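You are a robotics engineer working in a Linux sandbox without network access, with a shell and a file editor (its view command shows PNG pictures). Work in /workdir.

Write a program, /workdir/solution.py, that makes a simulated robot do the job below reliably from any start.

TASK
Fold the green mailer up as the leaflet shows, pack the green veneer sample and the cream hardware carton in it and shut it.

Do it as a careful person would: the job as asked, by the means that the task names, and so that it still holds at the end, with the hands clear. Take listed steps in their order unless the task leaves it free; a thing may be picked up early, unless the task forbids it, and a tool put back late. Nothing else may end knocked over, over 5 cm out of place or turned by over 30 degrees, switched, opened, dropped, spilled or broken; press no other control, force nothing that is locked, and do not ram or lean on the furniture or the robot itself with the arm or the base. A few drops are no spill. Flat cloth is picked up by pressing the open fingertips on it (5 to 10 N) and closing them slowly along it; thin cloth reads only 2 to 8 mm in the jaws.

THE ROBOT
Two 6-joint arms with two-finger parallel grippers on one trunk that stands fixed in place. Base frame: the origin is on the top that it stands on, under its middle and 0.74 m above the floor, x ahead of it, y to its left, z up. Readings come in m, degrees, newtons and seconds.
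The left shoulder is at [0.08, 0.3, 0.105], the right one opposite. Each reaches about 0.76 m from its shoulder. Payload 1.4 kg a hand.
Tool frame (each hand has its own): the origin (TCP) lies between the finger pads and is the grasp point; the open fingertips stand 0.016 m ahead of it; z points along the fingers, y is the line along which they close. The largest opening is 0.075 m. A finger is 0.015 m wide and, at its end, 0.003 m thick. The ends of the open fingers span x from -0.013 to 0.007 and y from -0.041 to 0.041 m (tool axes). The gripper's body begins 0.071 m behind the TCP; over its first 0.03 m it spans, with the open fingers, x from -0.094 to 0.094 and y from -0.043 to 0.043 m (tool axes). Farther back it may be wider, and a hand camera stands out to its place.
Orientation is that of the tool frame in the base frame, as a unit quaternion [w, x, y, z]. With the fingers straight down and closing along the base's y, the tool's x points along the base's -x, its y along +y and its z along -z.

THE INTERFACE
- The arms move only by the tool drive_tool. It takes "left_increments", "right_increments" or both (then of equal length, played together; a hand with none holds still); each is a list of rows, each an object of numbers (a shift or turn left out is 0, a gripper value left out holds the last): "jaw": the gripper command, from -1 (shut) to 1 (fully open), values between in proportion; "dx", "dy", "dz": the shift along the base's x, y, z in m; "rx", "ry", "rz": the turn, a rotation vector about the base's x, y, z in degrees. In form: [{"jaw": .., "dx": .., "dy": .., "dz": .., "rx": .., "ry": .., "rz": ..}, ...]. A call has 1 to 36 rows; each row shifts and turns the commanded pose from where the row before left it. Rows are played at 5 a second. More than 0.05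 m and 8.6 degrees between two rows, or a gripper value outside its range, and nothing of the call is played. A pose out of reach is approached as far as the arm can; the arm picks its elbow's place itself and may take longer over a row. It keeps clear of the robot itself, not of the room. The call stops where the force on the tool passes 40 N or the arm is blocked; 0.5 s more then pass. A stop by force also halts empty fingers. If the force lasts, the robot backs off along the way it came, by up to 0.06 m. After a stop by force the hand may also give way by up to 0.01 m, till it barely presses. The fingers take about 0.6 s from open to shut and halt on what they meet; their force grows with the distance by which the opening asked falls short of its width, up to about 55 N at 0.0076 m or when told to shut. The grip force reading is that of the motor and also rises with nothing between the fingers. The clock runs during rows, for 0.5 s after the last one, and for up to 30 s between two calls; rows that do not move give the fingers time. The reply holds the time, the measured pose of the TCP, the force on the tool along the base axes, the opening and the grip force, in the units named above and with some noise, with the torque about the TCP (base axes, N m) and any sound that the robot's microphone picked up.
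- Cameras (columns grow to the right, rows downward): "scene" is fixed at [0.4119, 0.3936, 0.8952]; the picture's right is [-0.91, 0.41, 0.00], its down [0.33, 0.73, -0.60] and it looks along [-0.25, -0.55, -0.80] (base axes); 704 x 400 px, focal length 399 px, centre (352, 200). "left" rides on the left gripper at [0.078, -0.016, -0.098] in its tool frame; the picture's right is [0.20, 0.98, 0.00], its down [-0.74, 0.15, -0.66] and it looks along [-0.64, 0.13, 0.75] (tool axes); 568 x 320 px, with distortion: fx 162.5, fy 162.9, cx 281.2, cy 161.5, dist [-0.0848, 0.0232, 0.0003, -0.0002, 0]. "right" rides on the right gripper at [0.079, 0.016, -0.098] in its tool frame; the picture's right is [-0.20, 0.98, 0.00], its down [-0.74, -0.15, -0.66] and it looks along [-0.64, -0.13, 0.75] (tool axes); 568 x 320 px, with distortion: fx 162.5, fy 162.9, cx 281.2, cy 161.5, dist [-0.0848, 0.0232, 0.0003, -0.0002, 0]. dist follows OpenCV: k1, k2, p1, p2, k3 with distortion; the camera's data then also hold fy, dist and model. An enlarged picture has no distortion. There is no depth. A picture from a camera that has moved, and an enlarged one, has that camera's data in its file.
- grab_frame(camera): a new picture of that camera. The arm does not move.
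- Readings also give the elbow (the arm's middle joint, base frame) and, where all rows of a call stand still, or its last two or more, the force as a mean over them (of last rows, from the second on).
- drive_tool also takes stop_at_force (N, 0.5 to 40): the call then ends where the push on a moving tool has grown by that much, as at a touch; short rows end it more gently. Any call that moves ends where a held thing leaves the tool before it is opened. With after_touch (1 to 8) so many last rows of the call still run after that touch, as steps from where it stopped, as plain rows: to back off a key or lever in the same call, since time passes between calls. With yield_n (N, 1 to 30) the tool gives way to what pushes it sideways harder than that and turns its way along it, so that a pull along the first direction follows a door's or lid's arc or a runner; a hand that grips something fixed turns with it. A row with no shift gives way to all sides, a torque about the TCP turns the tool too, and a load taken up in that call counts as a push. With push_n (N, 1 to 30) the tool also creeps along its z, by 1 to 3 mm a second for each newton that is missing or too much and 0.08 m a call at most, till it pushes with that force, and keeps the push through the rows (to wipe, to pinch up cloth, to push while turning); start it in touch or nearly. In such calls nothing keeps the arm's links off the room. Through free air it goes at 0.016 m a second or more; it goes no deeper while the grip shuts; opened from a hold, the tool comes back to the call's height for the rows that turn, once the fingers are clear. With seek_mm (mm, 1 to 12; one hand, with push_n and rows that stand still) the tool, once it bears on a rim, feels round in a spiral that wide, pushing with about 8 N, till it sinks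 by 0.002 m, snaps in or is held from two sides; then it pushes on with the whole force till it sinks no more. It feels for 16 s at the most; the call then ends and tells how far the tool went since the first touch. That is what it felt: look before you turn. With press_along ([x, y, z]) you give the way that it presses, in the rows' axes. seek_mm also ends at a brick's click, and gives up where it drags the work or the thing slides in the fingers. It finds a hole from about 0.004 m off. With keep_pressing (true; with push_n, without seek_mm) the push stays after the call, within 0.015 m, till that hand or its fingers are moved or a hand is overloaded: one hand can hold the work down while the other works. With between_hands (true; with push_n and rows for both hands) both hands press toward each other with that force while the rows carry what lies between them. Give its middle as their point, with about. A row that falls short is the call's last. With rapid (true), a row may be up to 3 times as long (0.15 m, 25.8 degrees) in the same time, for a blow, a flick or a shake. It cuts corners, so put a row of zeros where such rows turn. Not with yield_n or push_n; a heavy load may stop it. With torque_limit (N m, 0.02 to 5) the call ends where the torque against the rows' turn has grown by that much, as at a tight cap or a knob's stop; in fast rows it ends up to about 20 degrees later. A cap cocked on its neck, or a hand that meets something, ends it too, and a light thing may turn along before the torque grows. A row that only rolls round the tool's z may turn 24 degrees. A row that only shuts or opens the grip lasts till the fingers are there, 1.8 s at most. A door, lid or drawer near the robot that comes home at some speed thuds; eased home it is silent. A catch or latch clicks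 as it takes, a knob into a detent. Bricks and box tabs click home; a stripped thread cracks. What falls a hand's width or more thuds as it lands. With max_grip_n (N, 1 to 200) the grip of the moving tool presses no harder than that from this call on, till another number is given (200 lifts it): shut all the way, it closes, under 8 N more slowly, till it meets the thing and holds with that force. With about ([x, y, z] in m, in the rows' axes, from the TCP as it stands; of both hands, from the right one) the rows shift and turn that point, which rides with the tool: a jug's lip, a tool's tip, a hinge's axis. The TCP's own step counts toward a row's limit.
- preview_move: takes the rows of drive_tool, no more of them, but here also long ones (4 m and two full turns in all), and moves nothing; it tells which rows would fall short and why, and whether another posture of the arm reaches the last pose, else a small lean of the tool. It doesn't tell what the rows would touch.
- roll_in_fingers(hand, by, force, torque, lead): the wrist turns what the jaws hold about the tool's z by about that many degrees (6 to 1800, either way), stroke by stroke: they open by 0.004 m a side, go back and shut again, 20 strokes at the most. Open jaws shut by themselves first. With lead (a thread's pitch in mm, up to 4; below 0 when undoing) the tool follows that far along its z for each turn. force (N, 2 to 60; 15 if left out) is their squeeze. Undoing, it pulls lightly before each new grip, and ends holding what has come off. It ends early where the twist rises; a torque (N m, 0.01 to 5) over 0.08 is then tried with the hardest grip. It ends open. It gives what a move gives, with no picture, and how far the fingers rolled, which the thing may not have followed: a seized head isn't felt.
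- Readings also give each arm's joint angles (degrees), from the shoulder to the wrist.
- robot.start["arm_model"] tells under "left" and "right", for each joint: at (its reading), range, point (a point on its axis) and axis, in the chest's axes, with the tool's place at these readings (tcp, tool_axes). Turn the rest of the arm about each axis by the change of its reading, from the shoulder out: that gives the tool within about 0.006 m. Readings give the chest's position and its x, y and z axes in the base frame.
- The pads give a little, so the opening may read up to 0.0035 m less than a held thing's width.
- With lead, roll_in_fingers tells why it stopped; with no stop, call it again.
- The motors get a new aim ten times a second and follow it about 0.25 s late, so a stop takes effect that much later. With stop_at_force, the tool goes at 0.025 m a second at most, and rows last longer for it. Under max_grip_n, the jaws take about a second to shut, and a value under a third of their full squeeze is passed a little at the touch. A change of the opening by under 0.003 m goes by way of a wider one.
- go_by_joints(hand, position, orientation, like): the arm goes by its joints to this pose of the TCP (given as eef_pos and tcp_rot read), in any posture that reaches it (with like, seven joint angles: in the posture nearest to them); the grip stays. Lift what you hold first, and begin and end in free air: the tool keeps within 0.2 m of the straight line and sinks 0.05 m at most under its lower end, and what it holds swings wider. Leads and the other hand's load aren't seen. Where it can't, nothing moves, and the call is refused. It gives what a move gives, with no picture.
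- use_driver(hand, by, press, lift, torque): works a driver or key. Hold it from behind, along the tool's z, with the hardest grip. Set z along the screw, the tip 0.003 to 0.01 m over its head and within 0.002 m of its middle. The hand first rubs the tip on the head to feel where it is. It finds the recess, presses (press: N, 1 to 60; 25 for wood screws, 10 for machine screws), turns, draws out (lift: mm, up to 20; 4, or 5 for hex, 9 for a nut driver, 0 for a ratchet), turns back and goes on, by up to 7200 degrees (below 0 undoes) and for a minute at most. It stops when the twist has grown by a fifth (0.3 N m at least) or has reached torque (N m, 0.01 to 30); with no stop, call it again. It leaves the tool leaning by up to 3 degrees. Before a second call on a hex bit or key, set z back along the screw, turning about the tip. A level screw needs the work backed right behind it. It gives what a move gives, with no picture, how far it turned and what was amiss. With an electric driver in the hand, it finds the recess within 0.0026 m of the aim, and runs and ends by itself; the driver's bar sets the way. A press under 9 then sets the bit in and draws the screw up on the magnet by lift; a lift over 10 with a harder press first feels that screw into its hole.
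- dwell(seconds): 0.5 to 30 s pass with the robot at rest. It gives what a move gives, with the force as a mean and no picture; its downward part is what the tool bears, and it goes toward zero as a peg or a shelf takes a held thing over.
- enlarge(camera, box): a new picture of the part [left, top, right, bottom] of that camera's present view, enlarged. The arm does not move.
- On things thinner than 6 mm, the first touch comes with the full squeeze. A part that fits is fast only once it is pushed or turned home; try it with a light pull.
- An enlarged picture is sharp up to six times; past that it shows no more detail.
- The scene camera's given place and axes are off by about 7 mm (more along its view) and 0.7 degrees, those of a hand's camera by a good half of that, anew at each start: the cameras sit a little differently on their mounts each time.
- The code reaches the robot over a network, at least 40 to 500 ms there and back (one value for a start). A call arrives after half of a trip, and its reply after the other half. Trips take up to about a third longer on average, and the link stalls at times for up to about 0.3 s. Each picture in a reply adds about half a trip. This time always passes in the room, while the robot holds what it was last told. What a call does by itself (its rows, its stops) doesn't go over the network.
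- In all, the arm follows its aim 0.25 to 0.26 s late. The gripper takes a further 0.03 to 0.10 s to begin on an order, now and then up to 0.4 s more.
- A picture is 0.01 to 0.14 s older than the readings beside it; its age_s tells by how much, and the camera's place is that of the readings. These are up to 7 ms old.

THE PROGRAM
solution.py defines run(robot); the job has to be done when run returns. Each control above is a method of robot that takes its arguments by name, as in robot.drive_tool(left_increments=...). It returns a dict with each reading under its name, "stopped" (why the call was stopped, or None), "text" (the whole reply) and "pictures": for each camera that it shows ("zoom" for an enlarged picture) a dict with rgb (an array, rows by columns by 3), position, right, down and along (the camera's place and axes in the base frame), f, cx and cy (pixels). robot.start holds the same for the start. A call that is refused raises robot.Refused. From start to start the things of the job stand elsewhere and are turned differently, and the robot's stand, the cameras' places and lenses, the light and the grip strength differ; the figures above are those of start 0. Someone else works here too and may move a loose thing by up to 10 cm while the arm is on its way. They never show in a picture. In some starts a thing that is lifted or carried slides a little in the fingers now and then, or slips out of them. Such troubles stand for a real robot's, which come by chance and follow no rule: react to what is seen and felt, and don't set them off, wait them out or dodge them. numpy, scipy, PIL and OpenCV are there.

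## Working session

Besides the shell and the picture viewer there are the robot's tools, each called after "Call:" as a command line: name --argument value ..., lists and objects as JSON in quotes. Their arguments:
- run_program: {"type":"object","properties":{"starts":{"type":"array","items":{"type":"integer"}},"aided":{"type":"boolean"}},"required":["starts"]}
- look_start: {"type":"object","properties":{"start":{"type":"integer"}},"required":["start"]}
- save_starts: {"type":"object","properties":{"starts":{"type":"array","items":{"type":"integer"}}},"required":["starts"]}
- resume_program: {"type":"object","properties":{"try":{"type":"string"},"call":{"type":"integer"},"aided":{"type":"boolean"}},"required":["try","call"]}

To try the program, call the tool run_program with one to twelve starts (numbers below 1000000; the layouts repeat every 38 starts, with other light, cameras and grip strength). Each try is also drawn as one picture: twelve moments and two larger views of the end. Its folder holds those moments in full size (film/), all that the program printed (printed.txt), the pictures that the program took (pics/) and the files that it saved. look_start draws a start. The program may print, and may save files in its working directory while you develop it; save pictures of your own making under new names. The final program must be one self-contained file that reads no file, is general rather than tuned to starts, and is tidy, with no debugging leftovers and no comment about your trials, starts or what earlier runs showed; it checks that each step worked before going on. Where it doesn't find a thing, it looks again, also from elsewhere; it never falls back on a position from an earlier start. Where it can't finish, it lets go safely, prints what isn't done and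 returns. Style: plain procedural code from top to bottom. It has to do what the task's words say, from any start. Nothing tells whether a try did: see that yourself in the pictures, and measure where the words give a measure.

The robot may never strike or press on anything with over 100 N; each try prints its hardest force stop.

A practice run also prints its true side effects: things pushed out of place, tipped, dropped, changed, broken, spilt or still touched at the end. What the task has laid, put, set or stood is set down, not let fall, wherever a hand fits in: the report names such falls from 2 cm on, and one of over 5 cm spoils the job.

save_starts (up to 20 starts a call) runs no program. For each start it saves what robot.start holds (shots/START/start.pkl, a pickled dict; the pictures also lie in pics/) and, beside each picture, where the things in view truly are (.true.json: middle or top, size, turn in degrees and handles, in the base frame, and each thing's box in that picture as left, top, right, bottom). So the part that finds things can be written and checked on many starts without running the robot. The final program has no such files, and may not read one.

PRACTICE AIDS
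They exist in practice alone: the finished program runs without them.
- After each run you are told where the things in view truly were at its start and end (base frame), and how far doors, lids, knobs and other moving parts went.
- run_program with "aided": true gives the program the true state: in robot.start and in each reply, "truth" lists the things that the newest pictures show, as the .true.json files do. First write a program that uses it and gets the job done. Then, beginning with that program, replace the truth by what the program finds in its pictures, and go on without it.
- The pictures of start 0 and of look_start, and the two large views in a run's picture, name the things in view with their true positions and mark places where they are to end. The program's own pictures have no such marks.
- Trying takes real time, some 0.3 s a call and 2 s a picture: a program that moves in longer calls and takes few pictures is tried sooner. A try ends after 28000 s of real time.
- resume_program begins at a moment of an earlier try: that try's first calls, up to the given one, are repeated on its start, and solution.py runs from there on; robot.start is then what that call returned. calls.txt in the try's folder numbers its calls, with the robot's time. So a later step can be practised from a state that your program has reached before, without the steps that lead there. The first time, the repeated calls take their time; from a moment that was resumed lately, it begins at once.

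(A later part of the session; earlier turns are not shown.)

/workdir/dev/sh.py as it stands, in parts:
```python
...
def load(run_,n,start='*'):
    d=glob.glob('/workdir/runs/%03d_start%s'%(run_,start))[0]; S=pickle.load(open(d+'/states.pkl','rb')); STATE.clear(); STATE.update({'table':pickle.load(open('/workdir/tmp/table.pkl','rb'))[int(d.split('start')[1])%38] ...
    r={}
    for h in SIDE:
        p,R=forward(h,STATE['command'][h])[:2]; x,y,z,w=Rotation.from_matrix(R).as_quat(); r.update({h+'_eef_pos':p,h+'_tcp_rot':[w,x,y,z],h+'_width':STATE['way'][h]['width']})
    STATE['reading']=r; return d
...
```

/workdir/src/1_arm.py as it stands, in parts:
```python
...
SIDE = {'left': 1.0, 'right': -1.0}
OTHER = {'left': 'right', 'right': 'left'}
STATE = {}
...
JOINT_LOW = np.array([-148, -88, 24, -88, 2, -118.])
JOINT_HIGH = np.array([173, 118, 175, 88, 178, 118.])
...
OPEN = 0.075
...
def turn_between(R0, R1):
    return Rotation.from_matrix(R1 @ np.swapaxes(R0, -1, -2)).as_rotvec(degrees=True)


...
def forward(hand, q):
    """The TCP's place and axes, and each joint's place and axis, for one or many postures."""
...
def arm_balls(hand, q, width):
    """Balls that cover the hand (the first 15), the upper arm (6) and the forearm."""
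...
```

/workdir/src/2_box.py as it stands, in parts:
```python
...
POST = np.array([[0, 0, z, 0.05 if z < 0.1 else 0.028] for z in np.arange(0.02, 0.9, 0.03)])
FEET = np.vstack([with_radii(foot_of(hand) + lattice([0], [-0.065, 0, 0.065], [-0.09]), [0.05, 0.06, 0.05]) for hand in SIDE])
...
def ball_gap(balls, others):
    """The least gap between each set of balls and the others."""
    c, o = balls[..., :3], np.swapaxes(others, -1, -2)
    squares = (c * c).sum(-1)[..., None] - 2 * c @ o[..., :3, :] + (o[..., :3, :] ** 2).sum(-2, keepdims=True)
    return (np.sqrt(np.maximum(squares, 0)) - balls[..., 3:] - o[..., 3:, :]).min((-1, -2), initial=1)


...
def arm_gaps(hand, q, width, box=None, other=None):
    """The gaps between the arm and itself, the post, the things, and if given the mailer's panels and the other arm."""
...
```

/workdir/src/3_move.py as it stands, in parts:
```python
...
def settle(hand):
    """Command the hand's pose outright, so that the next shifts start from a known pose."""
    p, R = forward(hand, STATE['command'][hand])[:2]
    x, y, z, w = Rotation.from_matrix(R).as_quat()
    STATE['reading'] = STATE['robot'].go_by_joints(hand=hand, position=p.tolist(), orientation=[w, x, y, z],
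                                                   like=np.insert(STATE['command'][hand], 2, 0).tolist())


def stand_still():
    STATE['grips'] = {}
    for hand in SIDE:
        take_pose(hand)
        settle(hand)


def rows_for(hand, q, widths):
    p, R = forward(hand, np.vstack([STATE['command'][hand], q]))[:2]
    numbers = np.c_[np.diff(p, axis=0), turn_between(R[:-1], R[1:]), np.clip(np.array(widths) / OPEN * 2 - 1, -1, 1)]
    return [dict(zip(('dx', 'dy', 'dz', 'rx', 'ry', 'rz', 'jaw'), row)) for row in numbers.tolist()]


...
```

```bash
cd /workdir && sed -n 46,200p src/1_arm.py | grep -v '^$'; cat dev/sh.py; cat src/8b_items.py | grep -v '^$'
```

```text
    return v / np.linalg.norm(v, axis=-1, keepdims=True)
def rot(axis, deg):
    K = np.cross(np.eye(3), unit(np.asarray(axis, float)))
    deg = np.asarray(deg, float)[..., None, None]
    return np.eye(3) + sin(deg) * K + (1 - cos(deg)) * (K @ K)
def turn_of(vector):
    return Rotation.from_rotvec(vector, degrees=True).as_matrix()
def turn_between(R0, R1):
    return Rotation.from_matrix(R1 @ np.swapaxes(R0, -1, -2)).as_rotvec(degrees=True)
def put(points, poses):
    """Points in a thing's own axes, at each of the poses (x, y, yaw)."""
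    x, y, yaw = np.moveaxis(np.asarray(poses, float), -1, 0)[..., None]
    u, v, z = points.T
    return np.stack([x + u * cos(yaw) - v * sin(yaw), y + u * sin(yaw) + v * cos(yaw), z + 0 * x], -1)
def lattice(*ranges):
    return np.stack(np.meshgrid(*ranges, indexing='ij'), -1).reshape(-1, len(ranges))
def foot_of(hand):
    return np.array([0.06, 0.3 * SIDE[hand], 0.105])
def forward(hand, q):
    """The TCP's place and axes, and each joint's place and axis, for one or many postures."""
    s, q = SIDE[hand], np.moveaxis(np.asarray(q, float), -1, 0)
    swing = rot(Z, -s * q[0])
    pitch = swing @ rot(Y, q[1] + q[2] + q[3] - 180)
    lean = pitch @ rot(X, s * (q[4] - 90))
    R = lean @ rot(Z, s * q[5]) * [-1, 1, -1]
    shoulder = foot_of(hand) + swing @ [0.02, 0, 0]
    elbow = shoulder + swing @ rot(Y, q[1]) @ [0, 0, 0.264]
    wrist = elbow + swing @ rot(Y, q[1] + q[2] - 90) @ [0.245, 0, 0.06]
    knuckle = wrist + pitch @ [0, 0, -0.074]
    places = np.stack([shoulder - swing @ [0.02, 0, 0], shoulder, elbow, wrist, knuckle, knuckle], -2)
    axes = np.stack([-s * swing @ Z, swing @ Y, swing @ Y, swing @ Y, s * pitch @ X, s * lean @ Z], -2)
    return knuckle + R @ [0.044, 0, 0.1663], R, places, axes
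def inverse(hand, p, R):
    """The joint angles for a pose of the TCP; out of reach, the elbow's falls below its range."""
    s = SIDE[hand]
    w = p - R @ [0.044, 0, 0.1663] - foot_of(hand)
    swing = np.arctan2(w[..., 1], w[..., 0])
    M = rot(Z, -np.degrees(swing)) @ R * [-1, 1, -1]
    pitch = np.arctan2(M[..., 0, 2], M[..., 2, 2])
    lean = np.arcsin(np.clip(-M[..., 1, 2], -1, 1))
    roll = np.arctan2(M[..., 1, 0], M[..., 1, 1])
    r = np.hypot(w[..., 0], w[..., 1]) - 0.02 + 0.074 * np.sin(pitch)
    z = w[..., 2] + 0.074 * np.cos(pitch)
    upper, fore = 0.264, np.hypot(0.245, 0.06)
    c = (r * r + z * z - upper ** 2 - fore ** 2) / (2 * upper * fore)
    bend = np.arccos(np.clip(c, -1, 1))
    shoulder = np.arctan2(r, z) - np.arctan2(fore * np.sin(bend), upper + fore * np.cos(bend))
    elbow = bend + np.arctan2(0.06, 0.245)
    return np.degrees(np.stack([-s * swing, shoulder, elbow - np.maximum(c - 1, 0),
                                pitch - shoulder - elbow + np.pi, np.pi / 2 + s * lean, s * roll], -1))
def joint_room(q):
    return np.minimum(q - JOINT_LOW, JOINT_HIGH - q).min(-1)
def joint_torques(places, axes, point, force):
    return (np.cross(point[..., None, :] - places, force[..., None, :]) * axes).sum(-1)
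def sag(hand, q):
    """How far the arm's weight bends each joint beyond its reading."""
    p, R, places, axes = forward(hand, q)
    loads = ((1.4, places[..., 1:3, :].mean(-2)), (1.0, places[..., 2:4, :].mean(-2)),
             (0.45, places[..., 4, :] + 0.04 * SIDE[hand] * axes[..., 4, :]),
             (0.4, p + R @ [-0.044, 0, -0.16]), (0.7, p + R @ [-0.035, 0, -0.09]))
    return LINK_GIVE * sum(joint_torques(places, axes, middle, -9.8 * mass * Z) * (np.arange(6) <= link + 1)
                           for link, (mass, middle) in enumerate(loads))
def true_forward(hand, q):
    """Like forward, from the joints' readings to where the arm really is."""
    error, foot = STATE['error'][hand], foot_of(hand)
    tilt, shift = turn_of([*error[15:], 0]), foot + error[12:15]
    p, R, places, axes = forward(hand, q + error[:6] + sag(hand, q))
    return (p - foot) @ tilt.T + shift, tilt @ R, (places - foot) @ tilt.T + shift, axes @ tilt.T
def true_inverse(hand, p, R):
    error, foot = STATE['error'][hand], foot_of(hand)
    tilt = turn_of([*error[15:], 0])
    q = inverse(hand, (p - foot - error[12:15]) @ tilt + foot, tilt.T @ R) - error[:6]
    return q - sag(hand, q)
def read_pose(hand):
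    w, *xyz = STATE['reading'][hand + '_tcp_rot']
    return np.array(STATE['reading'][hand + '_eef_pos'], float), Rotation.from_quat([*xyz, w]).as_matrix()
def joints(hand):
    return inverse(hand, *read_pose(hand))
def opening(hand):
    return STATE['reading'][hand + '_width']
def with_radii(middles, radii):
    return np.concatenate([middles, np.broadcast_to(np.array(radii)[:, None], middles.shape[:-1] + (1,))], -1)
def tool_balls(hand, p, R, width):
    """Balls (x, y, z, radius) that cover the two fingers (4 each), the gripper's body and its camera."""
    w, s = width / 2 + 0.003, SIDE[hand]
    finger = np.array([[-0.002, w, 0.009, 0.007], [-0.011, w, -0.010, 0.018],
                       [-0.02, w, -0.04, 0.027], [-0.068, w, -0.05, 0.027]])
    tool = np.vstack([finger, finger * [1, -1, 1, 1],
                      [[-0.025, 0, -0.085, 0.048], [-0.06, 0, -0.085, 0.048], [-0.044, 0, -0.13, 0.04],
                       [-0.044, 0, -0.166, 0.045], [0.015, 0, -0.13, 0.02], [0.05, -0.01 * s, -0.122, 0.02],
                       [0.083, -0.016 * s, -0.106, 0.024]]])
    return with_radii(p[..., None, :] + tool[:, :3] @ np.swapaxes(R, -1, -2), tool[:, 3])
def arm_balls(hand, q, width):
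    """Balls that cover the hand (the first 15), the upper arm (6) and the forearm."""
    p, R, places, axes = true_forward(hand, q)
    shoulder, elbow, wrist, knuckle = (places[..., j, :] for j in (1, 2, 3, 4))
    bend = elbow + 0.057 * (wrist - elbow) + 0.231 * np.cross(wrist - elbow, axes[..., 2, :])
    links = [shoulder + (elbow - shoulder) * t for t in np.linspace(0, 1, 6)]
    links += [bend + (wrist - bend) * t for t in np.linspace(0.2, 1, 5)] + [knuckle + 0.065 * SIDE[hand] * axes[..., 4, :]]
    radii = [0.065] + [0.045] * 4 + [0.058] + [0.045] * 5 + [0.048]
    return np.concatenate([tool_balls(hand, p, R, width), with_radii(np.stack(links, -2), radii)], -2)
"""offline shell: exec this, then boot(n)"""
import os; os.environ['OMP_NUM_THREADS']=os.environ['OPENBLAS_NUM_THREADS']='1'
import sys,glob,time,pickle,json
from PIL import Image
sys.path.insert(0,'/workdir/dev'); from mock import Mock
for _f in sorted(glob.glob('/workdir/src/*.py')): exec(compile(open(_f).read(),_f,'exec'))
np.set_printoptions(precision=3,suppress=True,linewidth=170)
def boot(n):
    g=globals(); g['N']=n
    if 'OUT' not in g: exec(open('/workdir/dev/plan_in.py').read(),g)
    g['do_job']=g['find_mailer']; STATE.clear(); run(Mock(n))
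def sheet(ims,cols,name='a'):
    h,w=np.max([i.shape[:2] for i in ims],0); ims=[np.pad(np.clip(i,0,255).astype(np.uint8),((0,h-i.shape[0]),(0,w-i.shape[1]),(0,0))) for i in ims]; ims+=[0*ims[0]]*(-len(ims)%cols)
    Image.fromarray(np.vstack([np.hstack(ims[i:i+cols]) for i in range(0,len(ims),cols)])).save(f'/workdir/tmp/{name}.png')
def why(h,ways,pose):
    L=[]
    for i,w in enumerate(at_pose(ways,pose)):
        q=true_inverse(h,w['p'],w['R']); B=arm_balls(h,q,w['width'])
        for qq in (q,postures(h,[w])[0]): m=np.minimum(qq-JOINT_LOW,JOINT_HIGH-qq); L.append((m.min(),'J%d'%(m.argmin()+1),i))
        for a,b,n,k in ((B[:15],B[15:20],'own',10),(B,POST,'post',0),(B[:15],np.array([[*foot_of(h)[:2],.03,.045]]),'foot',0),(B,item_balls(),'item',0)): L.append((1000*ball_gap(a,b)+k,n,i))
        L+=[(1000*(B[10:,2]-B[10:,3]).min(),'table',i),(1000*(leaflet_distance(B[:,:3])-B[:,3]).min()-8,'leaf',i)]
    seen={}
    for v,n,i in sorted(L): seen.setdefault(n,'%d%s@%d'%(v,n,i))
    return ' '.join(list(seen.values())[:3])
def gapwhy(hand,ways,ow,pose,**k):
    a,b=[arm_balls(h,postures(h,at_pose([backed_off(w,0) for w in p],pose)),0) for h,p in((hand,ways),(OTHER[hand],ow))]
    d=np.linalg.norm(a[:,:,None,None,:3]-b[...,:3],axis=-1)-a[:,:,None,None,3]-b[...,3]; l=np.vstack([a,b]); c=(card_distance(panel_frames(lying_at(pose,dict(STATE['box'],**k))),l[...,:3])-l[...,3]); c[:,:16]=1
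    return 'gap%d w%db%d-w%db%d'%(1000*d.min()+20,*np.unravel_index(d.argmin(),d.shape))+' card%d w%db%d'%(1000*c.min()+10,*np.unravel_index(c.argmin(),c.shape))
def diag(jobs,helps,top=2,**k):
    for hand,side,ways in jobs:
        P=PLACES; r=room_at(hand,ways,P); r[r>0]=np.minimum(r[r>0],2*mailer_room(P[r>0])); L=[]
        for hold in HOLDS:
            if hold[0]!=hand: ow=helps(hold,side); b=room_at(hold[0],hold_path(hold,easy_wall())[:3:2]+ow,P,r); L.append((b.max(),(b>5).sum(),hold,b.argmax()))
        for v,n,hold,i in sorted(L)[::-1][:top]:
            ow=helps(hold,side)
            print(hand[0],'alone%d'%r.max(),*(('%.0f n%d'%(v,n),hold[1:],P[i],why(hand,ways,P[i]),'/',why(hold[0],hold_path(hold,easy_wall())[:3:2]+ow,P[i]),gapwhy(hand,ways,ow,P[i],**k)) if v>0 else '-'))
            if v<=0: break
from functools import lru_cache
def seg(a,b,d=4): a,b=np.array(a,float),np.array(b,float); return np.linspace(a,b,max(2,int(np.linalg.norm(b-a)/d)+1))
@lru_cache(99)
def cloud(w,s=-1):
    """balls in the tool frame, mm"""
    P=[]
    for z in (16,13,10,6,2,-2,-6,-10,-15,-20,-25,-30,-35,-40,-45,-50,-57):
        x0=np.interp(-z,[-16,0,20,37,47,51],[-4,-19,-38,-55,-75,-95]); t=np.interp(-z,[-16,0,12,20,35,50,58],[3,4.5,7,10,16,22,24])
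        for sg in(1,-1):
            for y in ((w/2+t,) if w<3 else (w/2,w/2+t)): P.append(seg((x0,sg*y,z),(8,sg*y,z),5 if z>-12 else 9))
    for z in(-58,-72,-86):
        c=[(-96,-44,z),(8,-44,z),(8,44,z),(-96,44,z)]
        for a,b in zip(c,c[1:]+c[:1]): P.append(seg(a,b,9))
    P=np.vstack(P); P=np.c_[P,0*P[:,0]]
    B=[(-44,0,-100,29),(-44,0,-125,29),(-80,0,-95,18),(-44,0,-166,42),(85,-16*s,-108,17)]+[(*p,5) for p in seg((-15,0,-122),(70,-16*s,-112),10)]
    return np.vstack([P,B])/1000
def pts(way,s=-1):
    c=cloud(round(way['width']*1000),s); return way['p']+c[:,:3]@way['R'].T,c[:,3]
def gaps(way,box,s=-1,names=NAMES):
    P,r=pts(way,s); F=panel_frames(box); d={n:1000*(card_distance(F,P,[n])-r).min() for n in names}; d['table']=1000*(P[:,2]-r).min(); return d
def near(way,lim=8,s=-1,**ang): return ' '.join('%s:%d'%(k,v) for k,v in gaps(way,dict(FLAT,**ang),s).items() if v<lim)
def load(run_,n,start='*'):
    d=glob.glob('/workdir/runs/%03d_start%s'%(run_,start))[0]; S=pickle.load(open(d+'/states.pkl','rb')); STATE.clear(); STATE.update({'table':pickle.load(open('/workdir/tmp/table.pkl','rb'))[int(d.split('start')[1])%38],**pickle.loads(S[n])[0]})
    r={}
    for h in SIDE:
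        p,R=forward(h,STATE['command'][h])[:2]; x,y,z,w=Rotation.from_matrix(R).as_quat(); r.update({h+'_eef_pos':p,h+'_tcp_rot':[w,x,y,z],h+'_width':STATE['way'][h]['width']})
    STATE['reading']=r; return d
TN={'front':'front wall','back':'back wall','lid':'lid','tuck':'tuck flap'}
for t_,s_ in (('+','right'),('-','left')): TN.update({'outer'+t_:s_+' outer wall','top'+t_:s_+' wall top','inner'+t_:s_+' inner wall','front ear'+t_:s_+' front ear','back ear'+t_:s_+' back ear','wing'+t_:s_+' lid wing'})
@lru_cache(4)
def _pics(d): return pickle.load(open(d+'/pics.pkl','rb'))
def pic(run_,n,start='*'):
    """the camera of picture-call n, and the true box in the program's frame"""
    d=load(run_,n-1,start); p=[p for p in _pics(d) if p[0]==n][0]; STATE['reading']=p[3]; T=p[4]; cam=view_of(p[1],p[2])
    if 'green mailer' not in T: return cam,None
    o=pickle.loads(pickle.load(open(d+'/states.pkl','rb'))[n-1])[1]; m=T['green mailer']; xy=rot(Z,o[2])[:2,:2]@m['centre'][:2]+o[:2]
    return cam,dict(FLAT,x=xy[0],y=xy[1],yaw=m['yaw']+o[2],**{k:T['green mailer '+t]['now'] for k,t in TN.items() if 'green mailer '+t in T})
def draw(cam,box=None,k=1):
    im=cv2.resize((255*(cam['rgb']/255)**.8).astype(np.uint8),None,fx=k,fy=k)
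    if box is not None:
        _,P,uv,nm=outline_in_view(panel_frames(box),cam); off=edge_offsets(cam,uv,nm,3)/slack(cam,P) if len(uv) else []
        for p,o in zip(uv,off): cv2.circle(im,tuple(int(v) for v in (p+.5)*k),1,(255,255,0) if abs(o)<1.2 else (255,0,0) if np.isnan(o) else (0,128,255),-1)
    return im
def fail(n): STATE.clear(); STATE.update(pickle.load(open('/workdir/tmp/fail%d.pkl'%n,'rb')))
# ---------------------------------------------------------------- the items
def grasp(turn, lean):
    """The grip across an item's middle, in its own axes."""
    return step([0, 0, 0.003], rot(Z, turn) @ leaning(lean, 0, 0), 0)
def pick_path(shut):
    astride = dict(shut, width=OPEN)
    return [backed_off(astride, 0.05), dict(astride, pace=0.015)] + [shut] * 5 + [backed_off(shut, 0.035, Z)]
def put_path(shut, floor, over):
    """The item goes down from the height over onto the floor; the jaws open and rise again."""
    down = backed_off(shut, floor, Z)
    loose = dict(down, width=0.062)
    return [backed_off(shut, over, Z), backed_off(down, 0.01, Z), dict(down, pace=0.005), down, loose, loose, backed_off(loose, over - floor, Z)]
def free_spots(name, poses, margin):
    """Which poses leave the item on the table and clear of the robot and the other things."""
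    corners = put(lattice([-0.5, 0, 0.5], [-0.5, 0.5], [0]) * ITEMS[name], poses)
    others = np.vstack([item_balls(), POST[:1], [[*foot_of(hand)[:2], 0, 0.04 + margin] for hand in SIDE]])
    return np.min([on_table(corners).min(-1), leaflet_distance(corners).min(-1) - margin,
                   card_distance(panel_frames(STATE['box']), corners).min(-1) - margin,
                   ball_gap(with_radii(corners, [margin] * 6), others)], 0) > 0
def grips_on(name):
    """The hands and grips that reach the item, with their room. Where it lies too cramped, it is first drawn out."""
    grips = list(product(SIDE, (0, 180), (0, 15, 30, -15, -30)))
    for _ in range(3):
        pose = STATE['last seen'][name] = STATE['items'].pop(name)
        shifts = lattice(*[np.arange(-8, 9) * 0.02] * 2, [0])
        poses = pose + np.vstack([0 * Z, shifts[free_spots(name, pose + np.linspace(0.3 * shifts, shifts, 4), 0.003).all(0)]])
        rooms = np.array([room_at(hand, pick_path(grasp(turn, lean)), poses, 15) for hand, turn, lean in grips])
        if rooms[:, 0].max() > 3:
            STATE['items'][name] = pose
            return [(*option, room) for option, room in zip(grips, rooms[:, 0]) if room > 3]
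        goal = poses[(rooms.max(0) - 80 * np.linalg.norm(poses - pose, axis=1)).argmax()]
        if (goal == pose).all():
            break
        drag(ITEMS[name] * Z, pose, goal)
        STATE['items'][name] = goal
        locate(name)
    raise Trouble('no hand can grip the %s' % name)
def carry(hand, way):
    """Carry the item to the waypoint, and keep it low as far as the mailer allows."""
    low = dict(way, p=np.r_[way['p'][:2], min(way['p'][2], STATE['way'][hand]['p'][2])])
    line = np.linspace(STATE['command'][hand], postures(hand, [low])[0], 15)
    to_mailer = card_distance(panel_frames(STATE['box']), true_forward(hand, line)[0])
    count = np.cumprod(np.minimum(to_mailer - 0.08, arm_room(hand, line, OPEN, STATE['box'])) > 0.015).sum()
    if count > 2:
        travel(hand, way_at(hand, line[count - 1], 0))
    move(hand, [backed_off(STATE['way'][hand], max(0, way['p'][2] - STATE['way'][hand]['p'][2]), Z)])
    travel(hand, way)
def move_item(name, hand, shut, ways):
    """Take the item from the table and set it down by the ways. Where that fails, it goes back to its place."""
    pose = STATE['items'].pop(name)
    pick = at_pose(pick_path(shut), pose)
    visit(hand, pick[:-1], max_grip_n=35)
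    if abs(opening(hand) - ITEMS[name][1]) > 0.005:
        raise Trouble('the %s is not in the jaws' % name)
    STATE['grips'] = {hand: ITEMS[name][1] - 0.007}
    try:
        move(hand, pick[-1:])
        carry(hand, ways[0])
        move(hand, ways[1:4])
    except Trouble:
        STATE['grips'] = {}
        if abs(opening(hand) - ITEMS[name][1]) < 0.005:
            move(hand, [backed_off(STATE['way'][hand], max(0, ways[0]['p'][2] - STATE['way'][hand]['p'][2]), Z) | {'width': 0}])
            visit(hand, at_pose(put_path(shut, 0, 0.085), pose))
        STATE['last seen'][name] = np.r_[STATE['way'][hand]['p'][:2], pose[2]]
        raise
    STATE['grips'] = {}
    move(hand, ways[4:])
def put_aside(name, track):
    """Lay the item aside if it is near the blank's track or where the hands will work."""
    work = np.linspace(track[-1, :2], [0.24, 0], 8)
    frames = panel_frames(FLAT)
    def distance(poses):
        seen = (poses[:, None] - track) * [1, 1, 0]
        to_blank = card_distance(frames, np.einsum('nki,kij->nkj', seen, rot(Z, track[:, 2]))).min(1) - 0.1
        return 1000 * np.minimum(np.minimum(to_blank, 0.5 * (np.linalg.norm(poses[:, None, :2] - work, axis=2).min(1) - 0.43)), 0.02)
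    if name in STATE['items'] and distance(STATE['items'][name][None])[0] > -10:
        return
    if name not in STATE['items']:
        locate(name)
    spots = lattice(np.arange(-0.3, 0.7, 0.03), np.arange(-0.84, 0.85, 0.03), range(0, 360, 45))
    options, pose = grips_on(name), STATE['items'].pop(name)
    spots = spots[free_spots(name, spots, 0.035)]
    merit, best, choice = distance(spots) - 20 * np.linalg.norm(wrapped(spots - pose) * [1, 1, 0.001], axis=1), distance(pose[None])[0] + 15, None
    for hand, turn, lean, room in options:
        behind_post = (spots[:, 0] < 0.13) & (spots[:, 1] * SIDE[hand] < 0.33)
        room = room_at(hand, put_path(grasp(turn, lean), 0, 0.045)[::3], spots, min(room, 12) * ~behind_post)
        scores = merit + 3 * (room - 12) - abs(lean) / 10 - 999 * (room <= 0)
        if scores.max() > best:
            best, choice = scores.max(), (hand, grasp(turn, lean), spots[scores.argmax()])
    STATE['items'][name] = pose
    if choice:
        hand, shut, spot = choice
        rest(OTHER[hand])
        move_item(name, hand, shut, at_pose(put_path(shut, 0, 0.045), spot))
        STATE['items'][name] = spot
def put_in(name):
    """Set the item into the mailer, on what is there already."""
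    if name not in STATE['items']:
        locate(name)
    floor = CARD + sum(ITEMS[other][2] for other in STATE['packed'])
    options = grips_on(name)
    options = [option for option in options if option[3] >= min(5, max(room for *_, room in options))]
    jobs = [(hand, (turn, lean), put_path(grasp(turn + flip, lean), floor, 0.085))
            for hand, turn, lean, _ in options if lean >= min(0, max(option[2] for option in options)) for flip in (0, 180)]
    hand, (turn, lean), ways, _ = arrange(jobs, lambda hold, side: [])
    release()
    look(hand=hand)
    rest(OTHER[hand])
    locate(name, hand)
    STATE['worker'] = hand
    move_item(name, hand, grasp(turn, lean), on_box(ways))
```

```bash
cd /workdir && grep -l "robot's body" runs/*/log.txt runs/*/printed.txt | tr '\n' ' '; sed -n '24,25p' runs/074_start1/calls.txt | cut -c1-400; cat > tmp/t.py <<'E'
exec(open('dev/sh.py').read())
for r,n,s,h in ((74,23,1,'left'),(74,25,1,'left'),(74,80,0,'right'),(74,81,0,'right'),(74,264,23,'right'),(74,267,23,'right'),(74,281,23,'right'),(74,284,23,'right')):
    load(r,n,s); q=STATE['command'][h]; o=STATE['command'][OTHER[h]]
    B=arm_balls(h,q,0); O=arm_balls(OTHER[h],o,OPEN)
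    d=np.linalg.norm(B[:,None,:3]-O[:,:3],axis=-1)-B[:,None,3]-O[:,3]
    own=np.linalg.norm(B[:15,None,:3]-B[15:20,:3],axis=-1)-B[:15,None,3]-B[15:20,3]
    print(s,n,q.round(),(1000*arm_gaps(h,q,0,None,O)).round(),np.unravel_index(d.argmin(),d.shape),np.unravel_index(own.argmin(),own.shape),forward(h,q)[0])
E
python3 tmp/t.py
```

```text
runs/031_start26/log.txt runs/045_start26/log.txt runs/063_start0/log.txt runs/063_start2/log.txt runs/064_start8/log.txt runs/074_start0/log.txt runs/074_start1/log.txt runs/074_start23/log.txt 24 54.2 s drive_tool
25 54.4 s enlarge
1 23 [153.  13. 118.  66. 157. -58.] [126. 157. 228.  36.  39.  63. 257.] (np.int64(0), np.int64(20)) (np.int64(14), np.int64(4)) [-0.085  0.038  0.154]
1 25 [153.  -8. 111.  71. 157. -61.] [140. 216. 193.  31.  39.  98. 217.] (np.int64(0), np.int64(20)) (np.int64(14), np.int64(4)) [-0.066  0.049  0.265]
0 80 [ 62.   2. 141.  40. 142.  -0.] [ 11.  27. 179.  99.  42. 105. 257.] (np.int64(26), np.int64(15)) (np.int64(14), np.int64(0)) [ 0.257 -0.209  0.037]
0 81 [ 62.   2. 141.  40. 142.  -0.] [ 11.  27. 179.  99.  42. 105. 257.] (np.int64(26), np.int64(15)) (np.int64(14), np.int64(0)) [ 0.257 -0.209  0.037]
23 264 [ 75. -10. 145.  21. 110.   1.] [ 43.   8. 179.  51.  33. 112. 111.] (np.int64(26), np.int64(14)) (np.int64(14), np.int64(0)) [ 0.178 -0.081  0.006]
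23 267 [ 75. -13. 144.  17. 113.  -0.] [ 62.  31. 185.  53.  40. 112. 110.] (np.int64(7), np.int64(0)) (np.int64(14), np.int64(0)) [ 0.194 -0.056  0.031]
23 281 [ 75. -10. 145.  21. 111.   1.] [ 44.   8. 180.  50.  33. 112. 111.] (np.int64(26), np.int64(14)) (np.int64(14), np.int64(0)) [ 0.177 -0.08   0.006]
23 284 [ 73. -13. 143.  17. 111.   0.] [ 62.  33. 186.  59.  42. 112. 106.] (np.int64(26), np.int64(14)) (np.int64(14), np.int64(0)) [ 0.195 -0.056  0.031]
```

```bash
cd /workdir && cat > dev/probe.py <<'E'
import pickle
def run(robot):
    STATE.update(robot=robot,reading=robot.start,error={h:np.zeros(17) for h in SIDE},command={},way={},items={},leaflet=np.array([-3,0,90.]),table=np.array([.4,0,90.]),clicks=0)
    globals()['sag']=lambda h,q:0*q
    stand_still(); rng=np.random.default_rng(int(abs(robot.start['left_eef_pos'][2])*1e5)); D=[]; h='right'
    STATE['command']['left']=np.array([-60,-15,105,75,90,0.]); settle('left')
    def gap(q): return arm_gaps(h,q,OPEN)[...,:4]
    for base in ([40,15,95,65,90,0],[100,0,110,60,90,0],[0,10,100,65,90,0]):
        STATE['command'][h]=q0=np.array(base,float); settle(h); n=0
        while n<350:
            Q=rng.uniform(JOINT_LOW+3,JOINT_HIGH-3,(4000,6)); Q[:,0]=rng.uniform(-20,170,4000); p,R=forward(h,Q)[:2]; G=gap(Q); g=G.min(1); kind=[0,1,3,3,2][n%5]
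            ok=(g<-.01)&(g>-.04)&(p[:,2]>0)&(p[:,2]<.35)&(R[:,2,2]<0.1)&(G.argmin(1)==kind)&(abs(Q[:,0]-q0[0])<80)&(arm_balls(h,Q,OPEN)[:,:,2].min(1)>0)
            n+=1
            for q in Q[ok][:30]:
                L=np.linspace(q0,q,100); gl=gap(L); k=np.argmax(gl.min(1)<min(.06,gl[0].min()-.005))
                if k<3 or gl[:90].min()<-.03: continue
                rows=np.vstack([np.linspace(q0,L[k],7)[1:],np.linspace(L[k],q,31)[1:]])
                try: t=robot.preview_move(right_increments=rows_for(h,rows,[OPEN]*36))['text']
                except robot.Refused as e: t='REF '+str(e)
                D.append((rows,t)); break
    pickle.dump(D,open('probe.pkl','wb')); print(len(D))
E
./mk dev/probe.py
```

```text
(no output)
```

Call:
run_program --starts '[1]' --aided true

```text
start 1: the program crashed; ended at 49 s after 355 calls; force stops 0; side effects: none; picture: runs/075_start1/film.png
truly, at the start (base frame, m): green mailer middle [0.195, -0.099, 0.002], turned 83.0 degrees; green veneer sample middle [0.081, -0.494, 0.008], turned 94.0 degrees; green mailer inside top [0.191, -0.098, 0.003], turned 83.0 degrees; cream hardware carton middle [0.093, 0.128, 0.009], turned 59.0 degrees; green mailer left front ear middle [0.265, -0.229, 0.002], turned to -0.0 degrees (shut 90.0, open 0.0); green mailer front wall middle [0.281, -0.11, 0.002], turned to 0.0 degrees (shut 90.0, open 0.0); green mailer left wall top middle [0.175, -0.26, 0.002], turned to 0.0 degrees (shut 90.0, open 0.0); green mailer left inner wall middle [0.17, -0.293, 0.002], turned to 0.0 degrees (shut 90.0, open 0.0); green mailer left outer wall middle [0.179, -0.227, 0.002], turned to -0.0 degrees (shut 90.0, open 0.0); green mailer right inner wall middle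 [0.22, 0.096, 0.002], turned to 0.0 degrees (shut 90.0, open 0.0); green mailer right wall top middle [0.216, 0.063, 0.002], turned to 0.0 degrees (shut 90.0, open 0.0); green mailer right front ear middle [0.295, 0.009, 0.002], turned to -0.0 degrees (shut 90.0, open 0.0); green mailer left back ear middle [0.095, -0.207, 0.002], turned to 0.0 degrees (shut 90.0, open 0.0); green mailer right outer wall middle [0.212, 0.029, 0.002], turned to -0.0 degrees (shut 90.0, open 0.0); green mailer back wall middle [0.109, -0.088, 0.002], turned to -0.0 degrees (shut 90.0, open 0.0); green mailer right back ear middle [0.125, 0.031, 0.002], turned to 0.0 degrees (shut 90.0, open 0.0)
truly, at the end (base frame, m): green mailer middle [0.195, -0.099, 0.002], turned 83.0 degrees; green veneer sample middle [0.081, -0.494, 0.008], turned 94.0 degrees; green mailer inside top [0.191, -0.098, 0.003], turned 83.0 degrees; cream hardware carton middle [0.093, 0.128, 0.009], turned 59.0 degrees; green mailer front wall middle [0.281, -0.11, 0.002], turned to 0.0 degrees (shut 90.0, open 0.0); green mailer right front ear middle [0.295, 0.009, 0.002], turned to -0.0 degrees (shut 90.0, open 0.0); green mailer right outer wall middle [0.212, 0.029, 0.002], turned to -0.0 degrees (shut 90.0, open 0.0); green mailer left front ear middle [0.265, -0.229, 0.002], turned to -0.0 degrees (shut 90.0, open 0.0); green mailer right wall top middle [0.216, 0.063, 0.002], turned to 0.0 degrees (shut 90.0, open 0.0); green mailer left outer wall middle [0.179, -0.227, 0.002], turned to -0.0 degrees (shut 90.0, open 0.0); green mailer back wall middle [0.109, -0.088, 0.002], turned to -0.0 degrees (shut 90.0, open 0.0); green mailer right inner wall middle [0.22, 0.096, 0.002], turned to 0.0 degrees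 (shut 90.0, open 0.0); green mailer right back ear middle [0.125, 0.031, 0.002], turned to 0.0 degrees (shut 90.0, open 0.0); green mailer left back ear middle [0.095, -0.207, 0.002], turned to 0.0 degrees (shut 90.0, open 0.0); green mailer left inner wall middle [0.17, -0.293, 0.002], turned to 0.0 degrees (shut 90.0, open 0.0); green mailer lid middle [0.024, -0.077, 0.002], turned to -0.0 degrees (shut 90.0, open 0.0)
truly, parts that move: green mailer left front ear turns from 90 (shut) to 0 (open) degrees: -0 at the start, -0 to -0 on the way, -0 at the end; green mailer front wall turns from 90 (shut) to 0 (open) degrees: 0 at the start, 0 to 0 on the way, 0 at the end; green mailer left wall top turns from 90 (shut) to 0 (open) degrees: 0 at the start, 0 to 0 on the way, 0 at the end; green mailer left inner wall turns from 90 (shut) to 0 (open) degrees: 0 at the start, 0 to 0 on the way, 0 at the end; green mailer left outer wall turns from 90 (shut) to 0 (open) degrees: -0 at the start, -0 to -0 on the way, -0 at the end; green mailer right inner wall turns from 90 (shut) to 0 (open) degrees: 0 at the start, 0 to 0 on the way, 0 at the end; green mailer right wall top turns from 90 (shut) to 0 (open) degrees: 0 at the start, 0 to 0 on the way, 0 at the end; green mailer right front ear turns from 90 (shut) to 0 (open) degrees: -0 at the start, -0 to -0 on the way, -0 at the end
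Traceback (most recent call last):
  File "solution.py", line 1984, in run
    STATE['command'][h]=q0=np.array(base,float); settle(h); n=0
                                                 ~~~~~~^^^
  File "solution.py", line 402, in settle
    STATE['reading'] = STATE['robot'].go_by_joints(hand=hand, position=p.tolist(), orientation=[w, x, y, z],
                       ~~~~~~~~~~~~~~~~~~~~~~~~~~~^^^^^^^^^^^^^^^^^^^^^^^^^^^^^^^^^^^^^^^^^^^^^^^^^^^^^^^^^^
Refused: it found no way there; nothing moved
```

```bash
cd /workdir && python3 - <<'E'
import pickle,collections,re
D=pickle.load(open('runs/075_start1/probe.pkl','rb'))
for r,t in D[:4]: print(t[:420].replace('\n','|')); print()
print(collections.Counter((re.findall(r'row \d+: ([^;]*)',t) or ['ok'])[0] for r,t in D))
E
```

```text
Traceback (most recent call last):
  File "<stdin>", line 2, in <module>
FileNotFoundError: [Errno 2] No such file or directory: 'runs/075_start1/probe.pkl'
```

```bash
cd /workdir && python3 - <<'E'
s=open('dev/probe.py').read()
s=s.replace("STATE['command'][h]=q0=np.array(base,float); settle(h); n=0","""q0=np.array(base,float); n=0
        for q in np.linspace(STATE['command'][h],q0,4)[1:]: STATE['command'][h]=q; settle(h)""").replace("n<350","n<500")
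open('dev/probe.py','w').write(s)
E
./mk dev/probe.py
```

```text
(no output)
```

Call:
run_program --starts '[1]' --aided true

```text
start 1: the program crashed; ended at 70 s after 508 calls; force stops 0; side effects: none; picture: runs/076_start1/film.png
truly, at the start (base frame, m): green mailer middle [0.195, -0.099, 0.002], turned 83.0 degrees; green veneer sample middle [0.081, -0.494, 0.008], turned 94.0 degrees; green mailer inside top [0.191, -0.098, 0.003], turned 83.0 degrees; cream hardware carton middle [0.093, 0.128, 0.009], turned 59.0 degrees; green mailer left front ear middle [0.265, -0.229, 0.002], turned to -0.0 degrees (shut 90.0, open 0.0); green mailer front wall middle [0.281, -0.11, 0.002], turned to 0.0 degrees (shut 90.0, open 0.0); green mailer left wall top middle [0.175, -0.26, 0.002], turned to 0.0 degrees (shut 90.0, open 0.0); green mailer left inner wall middle [0.17, -0.293, 0.002], turned to 0.0 degrees (shut 90.0, open 0.0); green mailer left outer wall middle [0.179, -0.227, 0.002], turned to -0.0 degrees (shut 90.0, open 0.0); green mailer right inner wall middle [0.22, 0.096, 0.002], turned to 0.0 degrees (shut 90.0, open 0.0); green mailer right wall top middle [0.216, 0.063, 0.002], turned to 0.0 degrees (shut 90.0, open 0.0); green mailer right front ear middle [0.295, 0.009, 0.002], turned to -0.0 degrees (shut 90.0, open 0.0); green mailer left back ear middle [0.095, -0.207, 0.002], turned to 0.0 degrees (shut 90.0, open 0.0); green mailer right outer wall middle [0.212, 0.029, 0.002], turned to -0.0 degrees (shut 90.0, open 0.0); green mailer back wall middle [0.109, -0.088, 0.002], turned to -0.0 degrees (shut 90.0, open 0.0); green mailer right back ear middle [0.125, 0.031, 0.002], turned to 0.0 degrees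 (shut 90.0, open 0.0)
truly, at the end (base frame, m): green mailer middle [0.195, -0.099, 0.002], turned 83.0 degrees; green veneer sample middle [0.081, -0.494, 0.008], turned 94.0 degrees; green mailer inside top [0.191, -0.098, 0.003], turned 83.0 degrees; cream hardware carton middle [0.093, 0.128, 0.009], turned 59.0 degrees; green mailer right back ear middle [0.125, 0.031, 0.002], turned to 0.0 degrees (shut 90.0, open 0.0); green mailer right lid wing middle [0.037, 0.032, 0.002], turned to 0.0 degrees (shut 90.0, open 0.0); green mailer back wall middle [0.109, -0.088, 0.002], turned to -0.0 degrees (shut 90.0, open 0.0); green mailer lid middle [0.024, -0.077, 0.002], turned to -0.0 degrees (shut 90.0, open 0.0); green mailer right outer wall middle [0.212, 0.029, 0.002], turned to -0.0 degrees (shut 90.0, open 0.0); green mailer right wall top middle [0.216, 0.063, 0.002], turned to 0.0 degrees (shut 90.0, open 0.0); green mailer right inner wall middle [0.22, 0.096, 0.002], turned to 0.0 degrees (shut 90.0, open 0.0); green mailer tuck flap middle [-0.057, -0.067, 0.002], turned to -0.0 degrees (shut 90.0, open 0.0); green mailer right front ear middle [0.295, 0.009, 0.002], turned to -0.0 degrees (shut 90.0, open 0.0); green mailer left lid wing middle [0.01, -0.186, 0.002], turned to 0.0 degrees (shut 90.0, open 0.0); green mailer left back ear middle [0.095, -0.207, 0.002], turned to 0.0 degrees (shut 90.0, open 0.0); green mailer front wall middle [0.281, -0.11, 0.002], turned to 0.0 degrees (shut 90.0, open 0.0)
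truly, parts that move: green mailer left front ear turns from 90 (shut) to 0 (open) degrees: -0 at the start, -0 to -0 on the way, -0 at the end; green mailer front wall turns from 90 (shut) to 0 (open) degrees: 0 at the start, 0 to 0 on the way, 0 at the end; green mailer left wall top turns from 90 (shut) to 0 (open) degrees: 0 at the start, 0 to 0 on the way, 0 at the end; green mailer left inner wall turns from 90 (shut) to 0 (open) degrees: 0 at the start, 0 to 0 on the way, 0 at the end; green mailer left outer wall turns from 90 (shut) to 0 (open) degrees: -0 at the start, -0 to -0 on the way, -0 at the end; green mailer right inner wall turns from 90 (shut) to 0 (open) degrees: 0 at the start, 0 to 0 on the way, 0 at the end; green mailer right wall top turns from 90 (shut) to 0 (open) degrees: 0 at the start, 0 to 0 on the way, 0 at the end; green mailer right front ear turns from 90 (shut) to 0 (open) degrees: -0 at the start, -0 to -0 on the way, -0 at the end
Traceback (most recent call last):
  File "solution.py", line 1985, in run
    for q in np.linspace(STATE['command'][h],q0,4)[1:]: STATE['command'][h]=q; settle(h)
                                                                               ~~~~~~^^^
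  File "solution.py", line 402, in settle
    STATE['reading'] = STATE['robot'].go_by_joints(hand=hand, position=p.tolist(), orientation=[w, x, y, z],
                       ~~~~~~~~~~~~~~~~~~~~~~~~~~~^^^^^^^^^^^^^^^^^^^^^^^^^^^^^^^^^^^^^^^^^^^^^^^^^^^^^^^^^^
Refused: it found no way there; nothing moved
```

```bash
cd /workdir && python3 - <<'E'
import pickle,collections,re
D=pickle.load(open('runs/076_start1/probe.pkl','rb'))
for r,t in D[:3]: print(t[:420].replace('\n','|')); print()
print(collections.Counter((re.findall(r'row \d+: ([^;]*)',t) or ['ok'])[0] for r,t in D))
E
```

```text
Traceback (most recent call last):
  File "<stdin>", line 2, in <module>
FileNotFoundError: [Errno 2] No such file or directory: 'runs/076_start1/probe.pkl'
```

```bash
cd /workdir && python3 - <<'E'
s=open('dev/probe.py').read()
s=s.replace("[100,0,110,60,90,0],[0,10,100,65,90,0]","[55,-15,110,70,90,0]").replace("n<500","n<700").replace("    pickle.dump(D,","        pickle.dump(D,")
open('dev/probe.py','w').write(s)
E
./mk dev/probe.py
```

```text
(no output)
```

Call:
run_program --starts '[1]' --aided true

```text
start 1: the program ran to its end; ended at 188 s after 1406 calls; force stops 0; side effects: none; picture: runs/077_start1/film.png
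truly, at the start (base frame, m): green mailer middle [0.195, -0.099, 0.002], turned 83.0 degrees; green veneer sample middle [0.081, -0.494, 0.008], turned 94.0 degrees; green mailer inside top [0.191, -0.098, 0.003], turned 83.0 degrees; cream hardware carton middle [0.093, 0.128, 0.009], turned 59.0 degrees; green mailer left front ear middle [0.265, -0.229, 0.002], turned to -0.0 degrees (shut 90.0, open 0.0); green mailer front wall middle [0.281, -0.11, 0.002], turned to 0.0 degrees (shut 90.0, open 0.0); green mailer left wall top middle [0.175, -0.26, 0.002], turned to 0.0 degrees (shut 90.0, open 0.0); green mailer left inner wall middle [0.17, -0.293, 0.002], turned to 0.0 degrees (shut 90.0, open 0.0); green mailer left outer wall middle [0.179, -0.227, 0.002], turned to -0.0 degrees (shut 90.0, open 0.0); green mailer right inner wall middle [0.22, 0.096, 0.002], turned to 0.0 degrees (shut 90.0, open 0.0); green mailer right wall top middle [0.216, 0.063, 0.002], turned to 0.0 degrees (shut 90.0, open 0.0); green mailer right front ear middle [0.295, 0.009, 0.002], turned to -0.0 degrees (shut 90.0, open 0.0); green mailer left back ear middle [0.095, -0.207, 0.002], turned to 0.0 degrees (shut 90.0, open 0.0); green mailer right outer wall middle [0.212, 0.029, 0.002], turned to -0.0 degrees (shut 90.0, open 0.0); green mailer back wall middle [0.109, -0.088, 0.002], turned to -0.0 degrees (shut 90.0, open 0.0); green mailer right back ear middle [0.125, 0.031, 0.002], turned to 0.0 degrees (shut 90.0, open 0.0)
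truly, at the end (base frame, m): green mailer middle [0.195, -0.099, 0.002], turned 83.0 degrees; green veneer sample middle [0.081, -0.494, 0.008], turned 94.0 degrees; green mailer inside top [0.191, -0.098, 0.003], turned 83.0 degrees; cream hardware carton middle [0.093, 0.128, 0.009], turned 59.0 degrees; green mailer back wall middle [0.109, -0.088, 0.002], turned to -0.0 degrees (shut 90.0, open 0.0); green mailer front wall middle [0.281, -0.11, 0.002], turned to 0.0 degrees (shut 90.0, open 0.0); green mailer left outer wall middle [0.179, -0.227, 0.002], turned to -0.0 degrees (shut 90.0, open 0.0); green mailer left back ear middle [0.095, -0.207, 0.002], turned to 0.0 degrees (shut 90.0, open 0.0); green mailer right outer wall middle [0.212, 0.029, 0.002], turned to -0.0 degrees (shut 90.0, open 0.0); green mailer right back ear middle [0.125, 0.031, 0.002], turned to 0.0 degrees (shut 90.0, open 0.0); green mailer left front ear middle [0.265, -0.229, 0.002], turned to -0.0 degrees (shut 90.0, open 0.0); green mailer left wall top middle [0.175, -0.26, 0.002], turned to 0.0 degrees (shut 90.0, open 0.0); green mailer lid middle [0.024, -0.077, 0.002], turned to -0.0 degrees (shut 90.0, open 0.0); green mailer right front ear middle [0.295, 0.009, 0.002], turned to -0.0 degrees (shut 90.0, open 0.0); green mailer right wall top middle [0.216, 0.063, 0.002], turned to 0.0 degrees (shut 90.0, open 0.0); green mailer left lid wing middle [0.01, -0.186, 0.002], turned to 0.0 degrees (shut 90.0, open 0.0)
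truly, parts that move: green mailer left front ear turns from 90 (shut) to 0 (open) degrees: -0 at the start, -0 to -0 on the way, -0 at the end; green mailer front wall turns from 90 (shut) to 0 (open) degrees: 0 at the start, 0 to 0 on the way, 0 at the end; green mailer left wall top turns from 90 (shut) to 0 (open) degrees: 0 at the start, 0 to 0 on the way, 0 at the end; green mailer left inner wall turns from 90 (shut) to 0 (open) degrees: 0 at the start, 0 to 0 on the way, 0 at the end; green mailer left outer wall turns from 90 (shut) to 0 (open) degrees: -0 at the start, -0 to -0 on the way, -0 at the end; green mailer right inner wall turns from 90 (shut) to 0 (open) degrees: 0 at the start, 0 to 0 on the way, 0 at the end; green mailer right wall top turns from 90 (shut) to 0 (open) degrees: 0 at the start, 0 to 0 on the way, 0 at the end; green mailer right front ear turns from 90 (shut) to 0 (open) degrees: -0 at the start, -0 to -0 on the way, -0 at the end
699
1397
```

```bash
cd /workdir && python3 - <<'E'
import pickle,collections,re
D=pickle.load(open('runs/077_start1/probe.pkl','rb'))
for r,t in D[:3]: print(t[:420].replace('\n','|')); print()
print(collections.Counter((re.findall(r'row \d+: ([^;]*)',t) or ['ok'])[0] for r,t in D))
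E
```

```text
right hand would fall short: row 29, 30, 31, 32, 33, 34, 35, 36 (row 29: the arm would meet the robot's body; short by 0.005 m and 1.0 degrees; no clear posture reaches the last pose from here; it does with the tool turned by [-14.0, 1.0, 6.0] degrees about the base axes)

right hand would fall short: row 25, 26, 27, 28, 29, 30, 31, 32, 33, 34, 35, 36 (row 25: the arm would meet the robot's body; short by 0.004 m and 3.0 degrees; no clear posture reaches the last pose from here)

right hand would fall short: row 36 (row 36: the arm would meet the robot's body; short by 0.004 m and 1.0 degrees; no clear posture reaches the last pose from here; it does with the tool turned by [-11.0, -10.0, 1.0] degrees about the base axes)

Counter({'ok': 697, "the arm would meet the robot's body": 609, 'the arm would meet the other arm': 91})
```

```bash
cd /workdir && cat > tmp/body.py <<'E'
exec(open('dev/sh.py').read())
STATE.update(error={h:np.zeros(17) for h in SIDE},items={},leaflet=np.array([-3,0,90.]),table=np.array([.4,0,90.])); sag=lambda h,q:0*q
D=pickle.load(open('runs/077_start1/probe.pkl','rb')); h='right'; Bd=[]; OK=[]; OA=[]
for rows,t in D:
    m=re.search(r'\(row (\d+): ([^;]*); short by ([\d.]+) m and ([\d.]+)',t)
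    if not m: OK.append(rows[6::3]); OK.append(rows[-2:-1]); continue
    k=int(m[1])-1
    if k<7: continue
    L=np.linspace(rows[max(0,k-12)],rows[k],100); p,R=forward(h,L)[:2]
    e=((np.linalg.norm(p-p[-1],axis=1)-float(m[3]))/.001)**2+((np.linalg.norm(turn_between(R,R[-1]),axis=1)-float(m[4]))/1)**2
    (Bd if 'body' in m[2] else OA).append(L[e.argmin()]); OK.append(rows[5:max(5,k-12):3])
Bd,OK,OA=np.array(Bd),np.vstack(OK),np.array(OA)
E
cat > tmp/t.py <<'E'
exec(open('tmp/body.py').read())
G=1000*arm_gaps(h,Bd,OPEN)[:,:4]
for k in range(4):
    s=G.argmin(1)==k; print(k,s.sum(),np.percentile(G[s,k],[0,5,25,50,75,95,100]).round() if s.any() else '')
G2=1000*arm_gaps(h,OK,OPEN)[:,:4]; print(len(OK),np.percentile(G2,[0,1,5],axis=0).round())
B=arm_balls(h,Bd,OPEN)
for nm,O,sel in(('post',POST,3),('feet',FEET,1)):
    s=G.argmin(1)==sel; d=np.linalg.norm(B[s][:,:,None,:3]-O[:,:3],axis=-1)-B[s][:,:,None,3]-O[:,3]; d[:,15:20]=1; i=d.reshape(len(d),-1).argmin(1); a,b=np.unravel_index(i,d.shape[1:])
    for j in np.unique(a): print(nm,j,(a==j).sum(),np.percentile(G[s,sel][a==j],[0,50,100]).round(),end='; ')
    print()
O=arm_balls('left',np.array([-60,-15,105,75,90,0.]),OPEN); print('other',np.percentile(1000*ball_gap(arm_balls(h,OA,OPEN),O),[0,50,100]).round(), np.percentile(1000*arm_gaps(h,OA,OPEN)[:,:4],[0,50,100],axis=0).round())
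E
python3 tmp/t.py
```

```text
0 264 [-31. -19. -13.  -5.  -1.   4.  10.]
1 179 [-19. -12.  -4.   1.   7.  12.  17.]
2 10 [-29. -25. -18. -15.  -7.  -2.  -1.]
3 156 [-36. -29. -22. -15. -10.   3.   8.]
10202 [[-36. -36. -37. -43.]
 [-13.   6. -28. -31.]
 [ 10.  39. -12. -18.]]
post 0 21 [-29. -14.   8.]; post 1 18 [-32. -19.   1.]; post 2 7 [-22. -18.  -5.]; post 3 17 [-36. -17.   1.]; post 4 7 [-16. -13. -11.]; post 5 7 [-25. -20.   4.]; post 6 2 [-19. -17. -16.]; post 7 8 [-29. -16.  -9.]; post 8 3 [-36. -23. -17.]; post 9 2 [-29. -29. -28.]; post 11 2 [-26. -24. -21.]; post 12 1 [-30. -30. -30.]; post 13 3 [-23. -11.  -4.]; post 14 20 [-29. -18.   4.]; post 20 2 [-22. -12.  -1.]; post 22 1 [-10. -10. -10.]; post 23 4 [-25. -15. -11.]; post 25 3 [-15. -15. -13.]; post 26 28 [-26. -13.   8.]; 
feet 0 15 [-16.   5.  14.]; feet 1 6 [-8.  4. 15.]; feet 2 1 [8. 8. 8.]; feet 3 30 [-16.  -0.  16.]; feet 4 24 [-4.  8. 17.]; feet 5 11 [-6. -0.  9.]; feet 6 8 [-0.  6. 11.]; feet 7 35 [-12.   2.  12.]; feet 9 2 [-4. -0.  4.]; feet 11 1 [-4. -4. -4.]; feet 14 44 [-19.  -6.   8.]; feet 26 2 [-3. -1.  1.]; 
other [-23.  -7.  20.] [[120.   8. 345. -32.]
 [249. 119. 407.   4.]
 [293. 243. 555.  49.]]
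```

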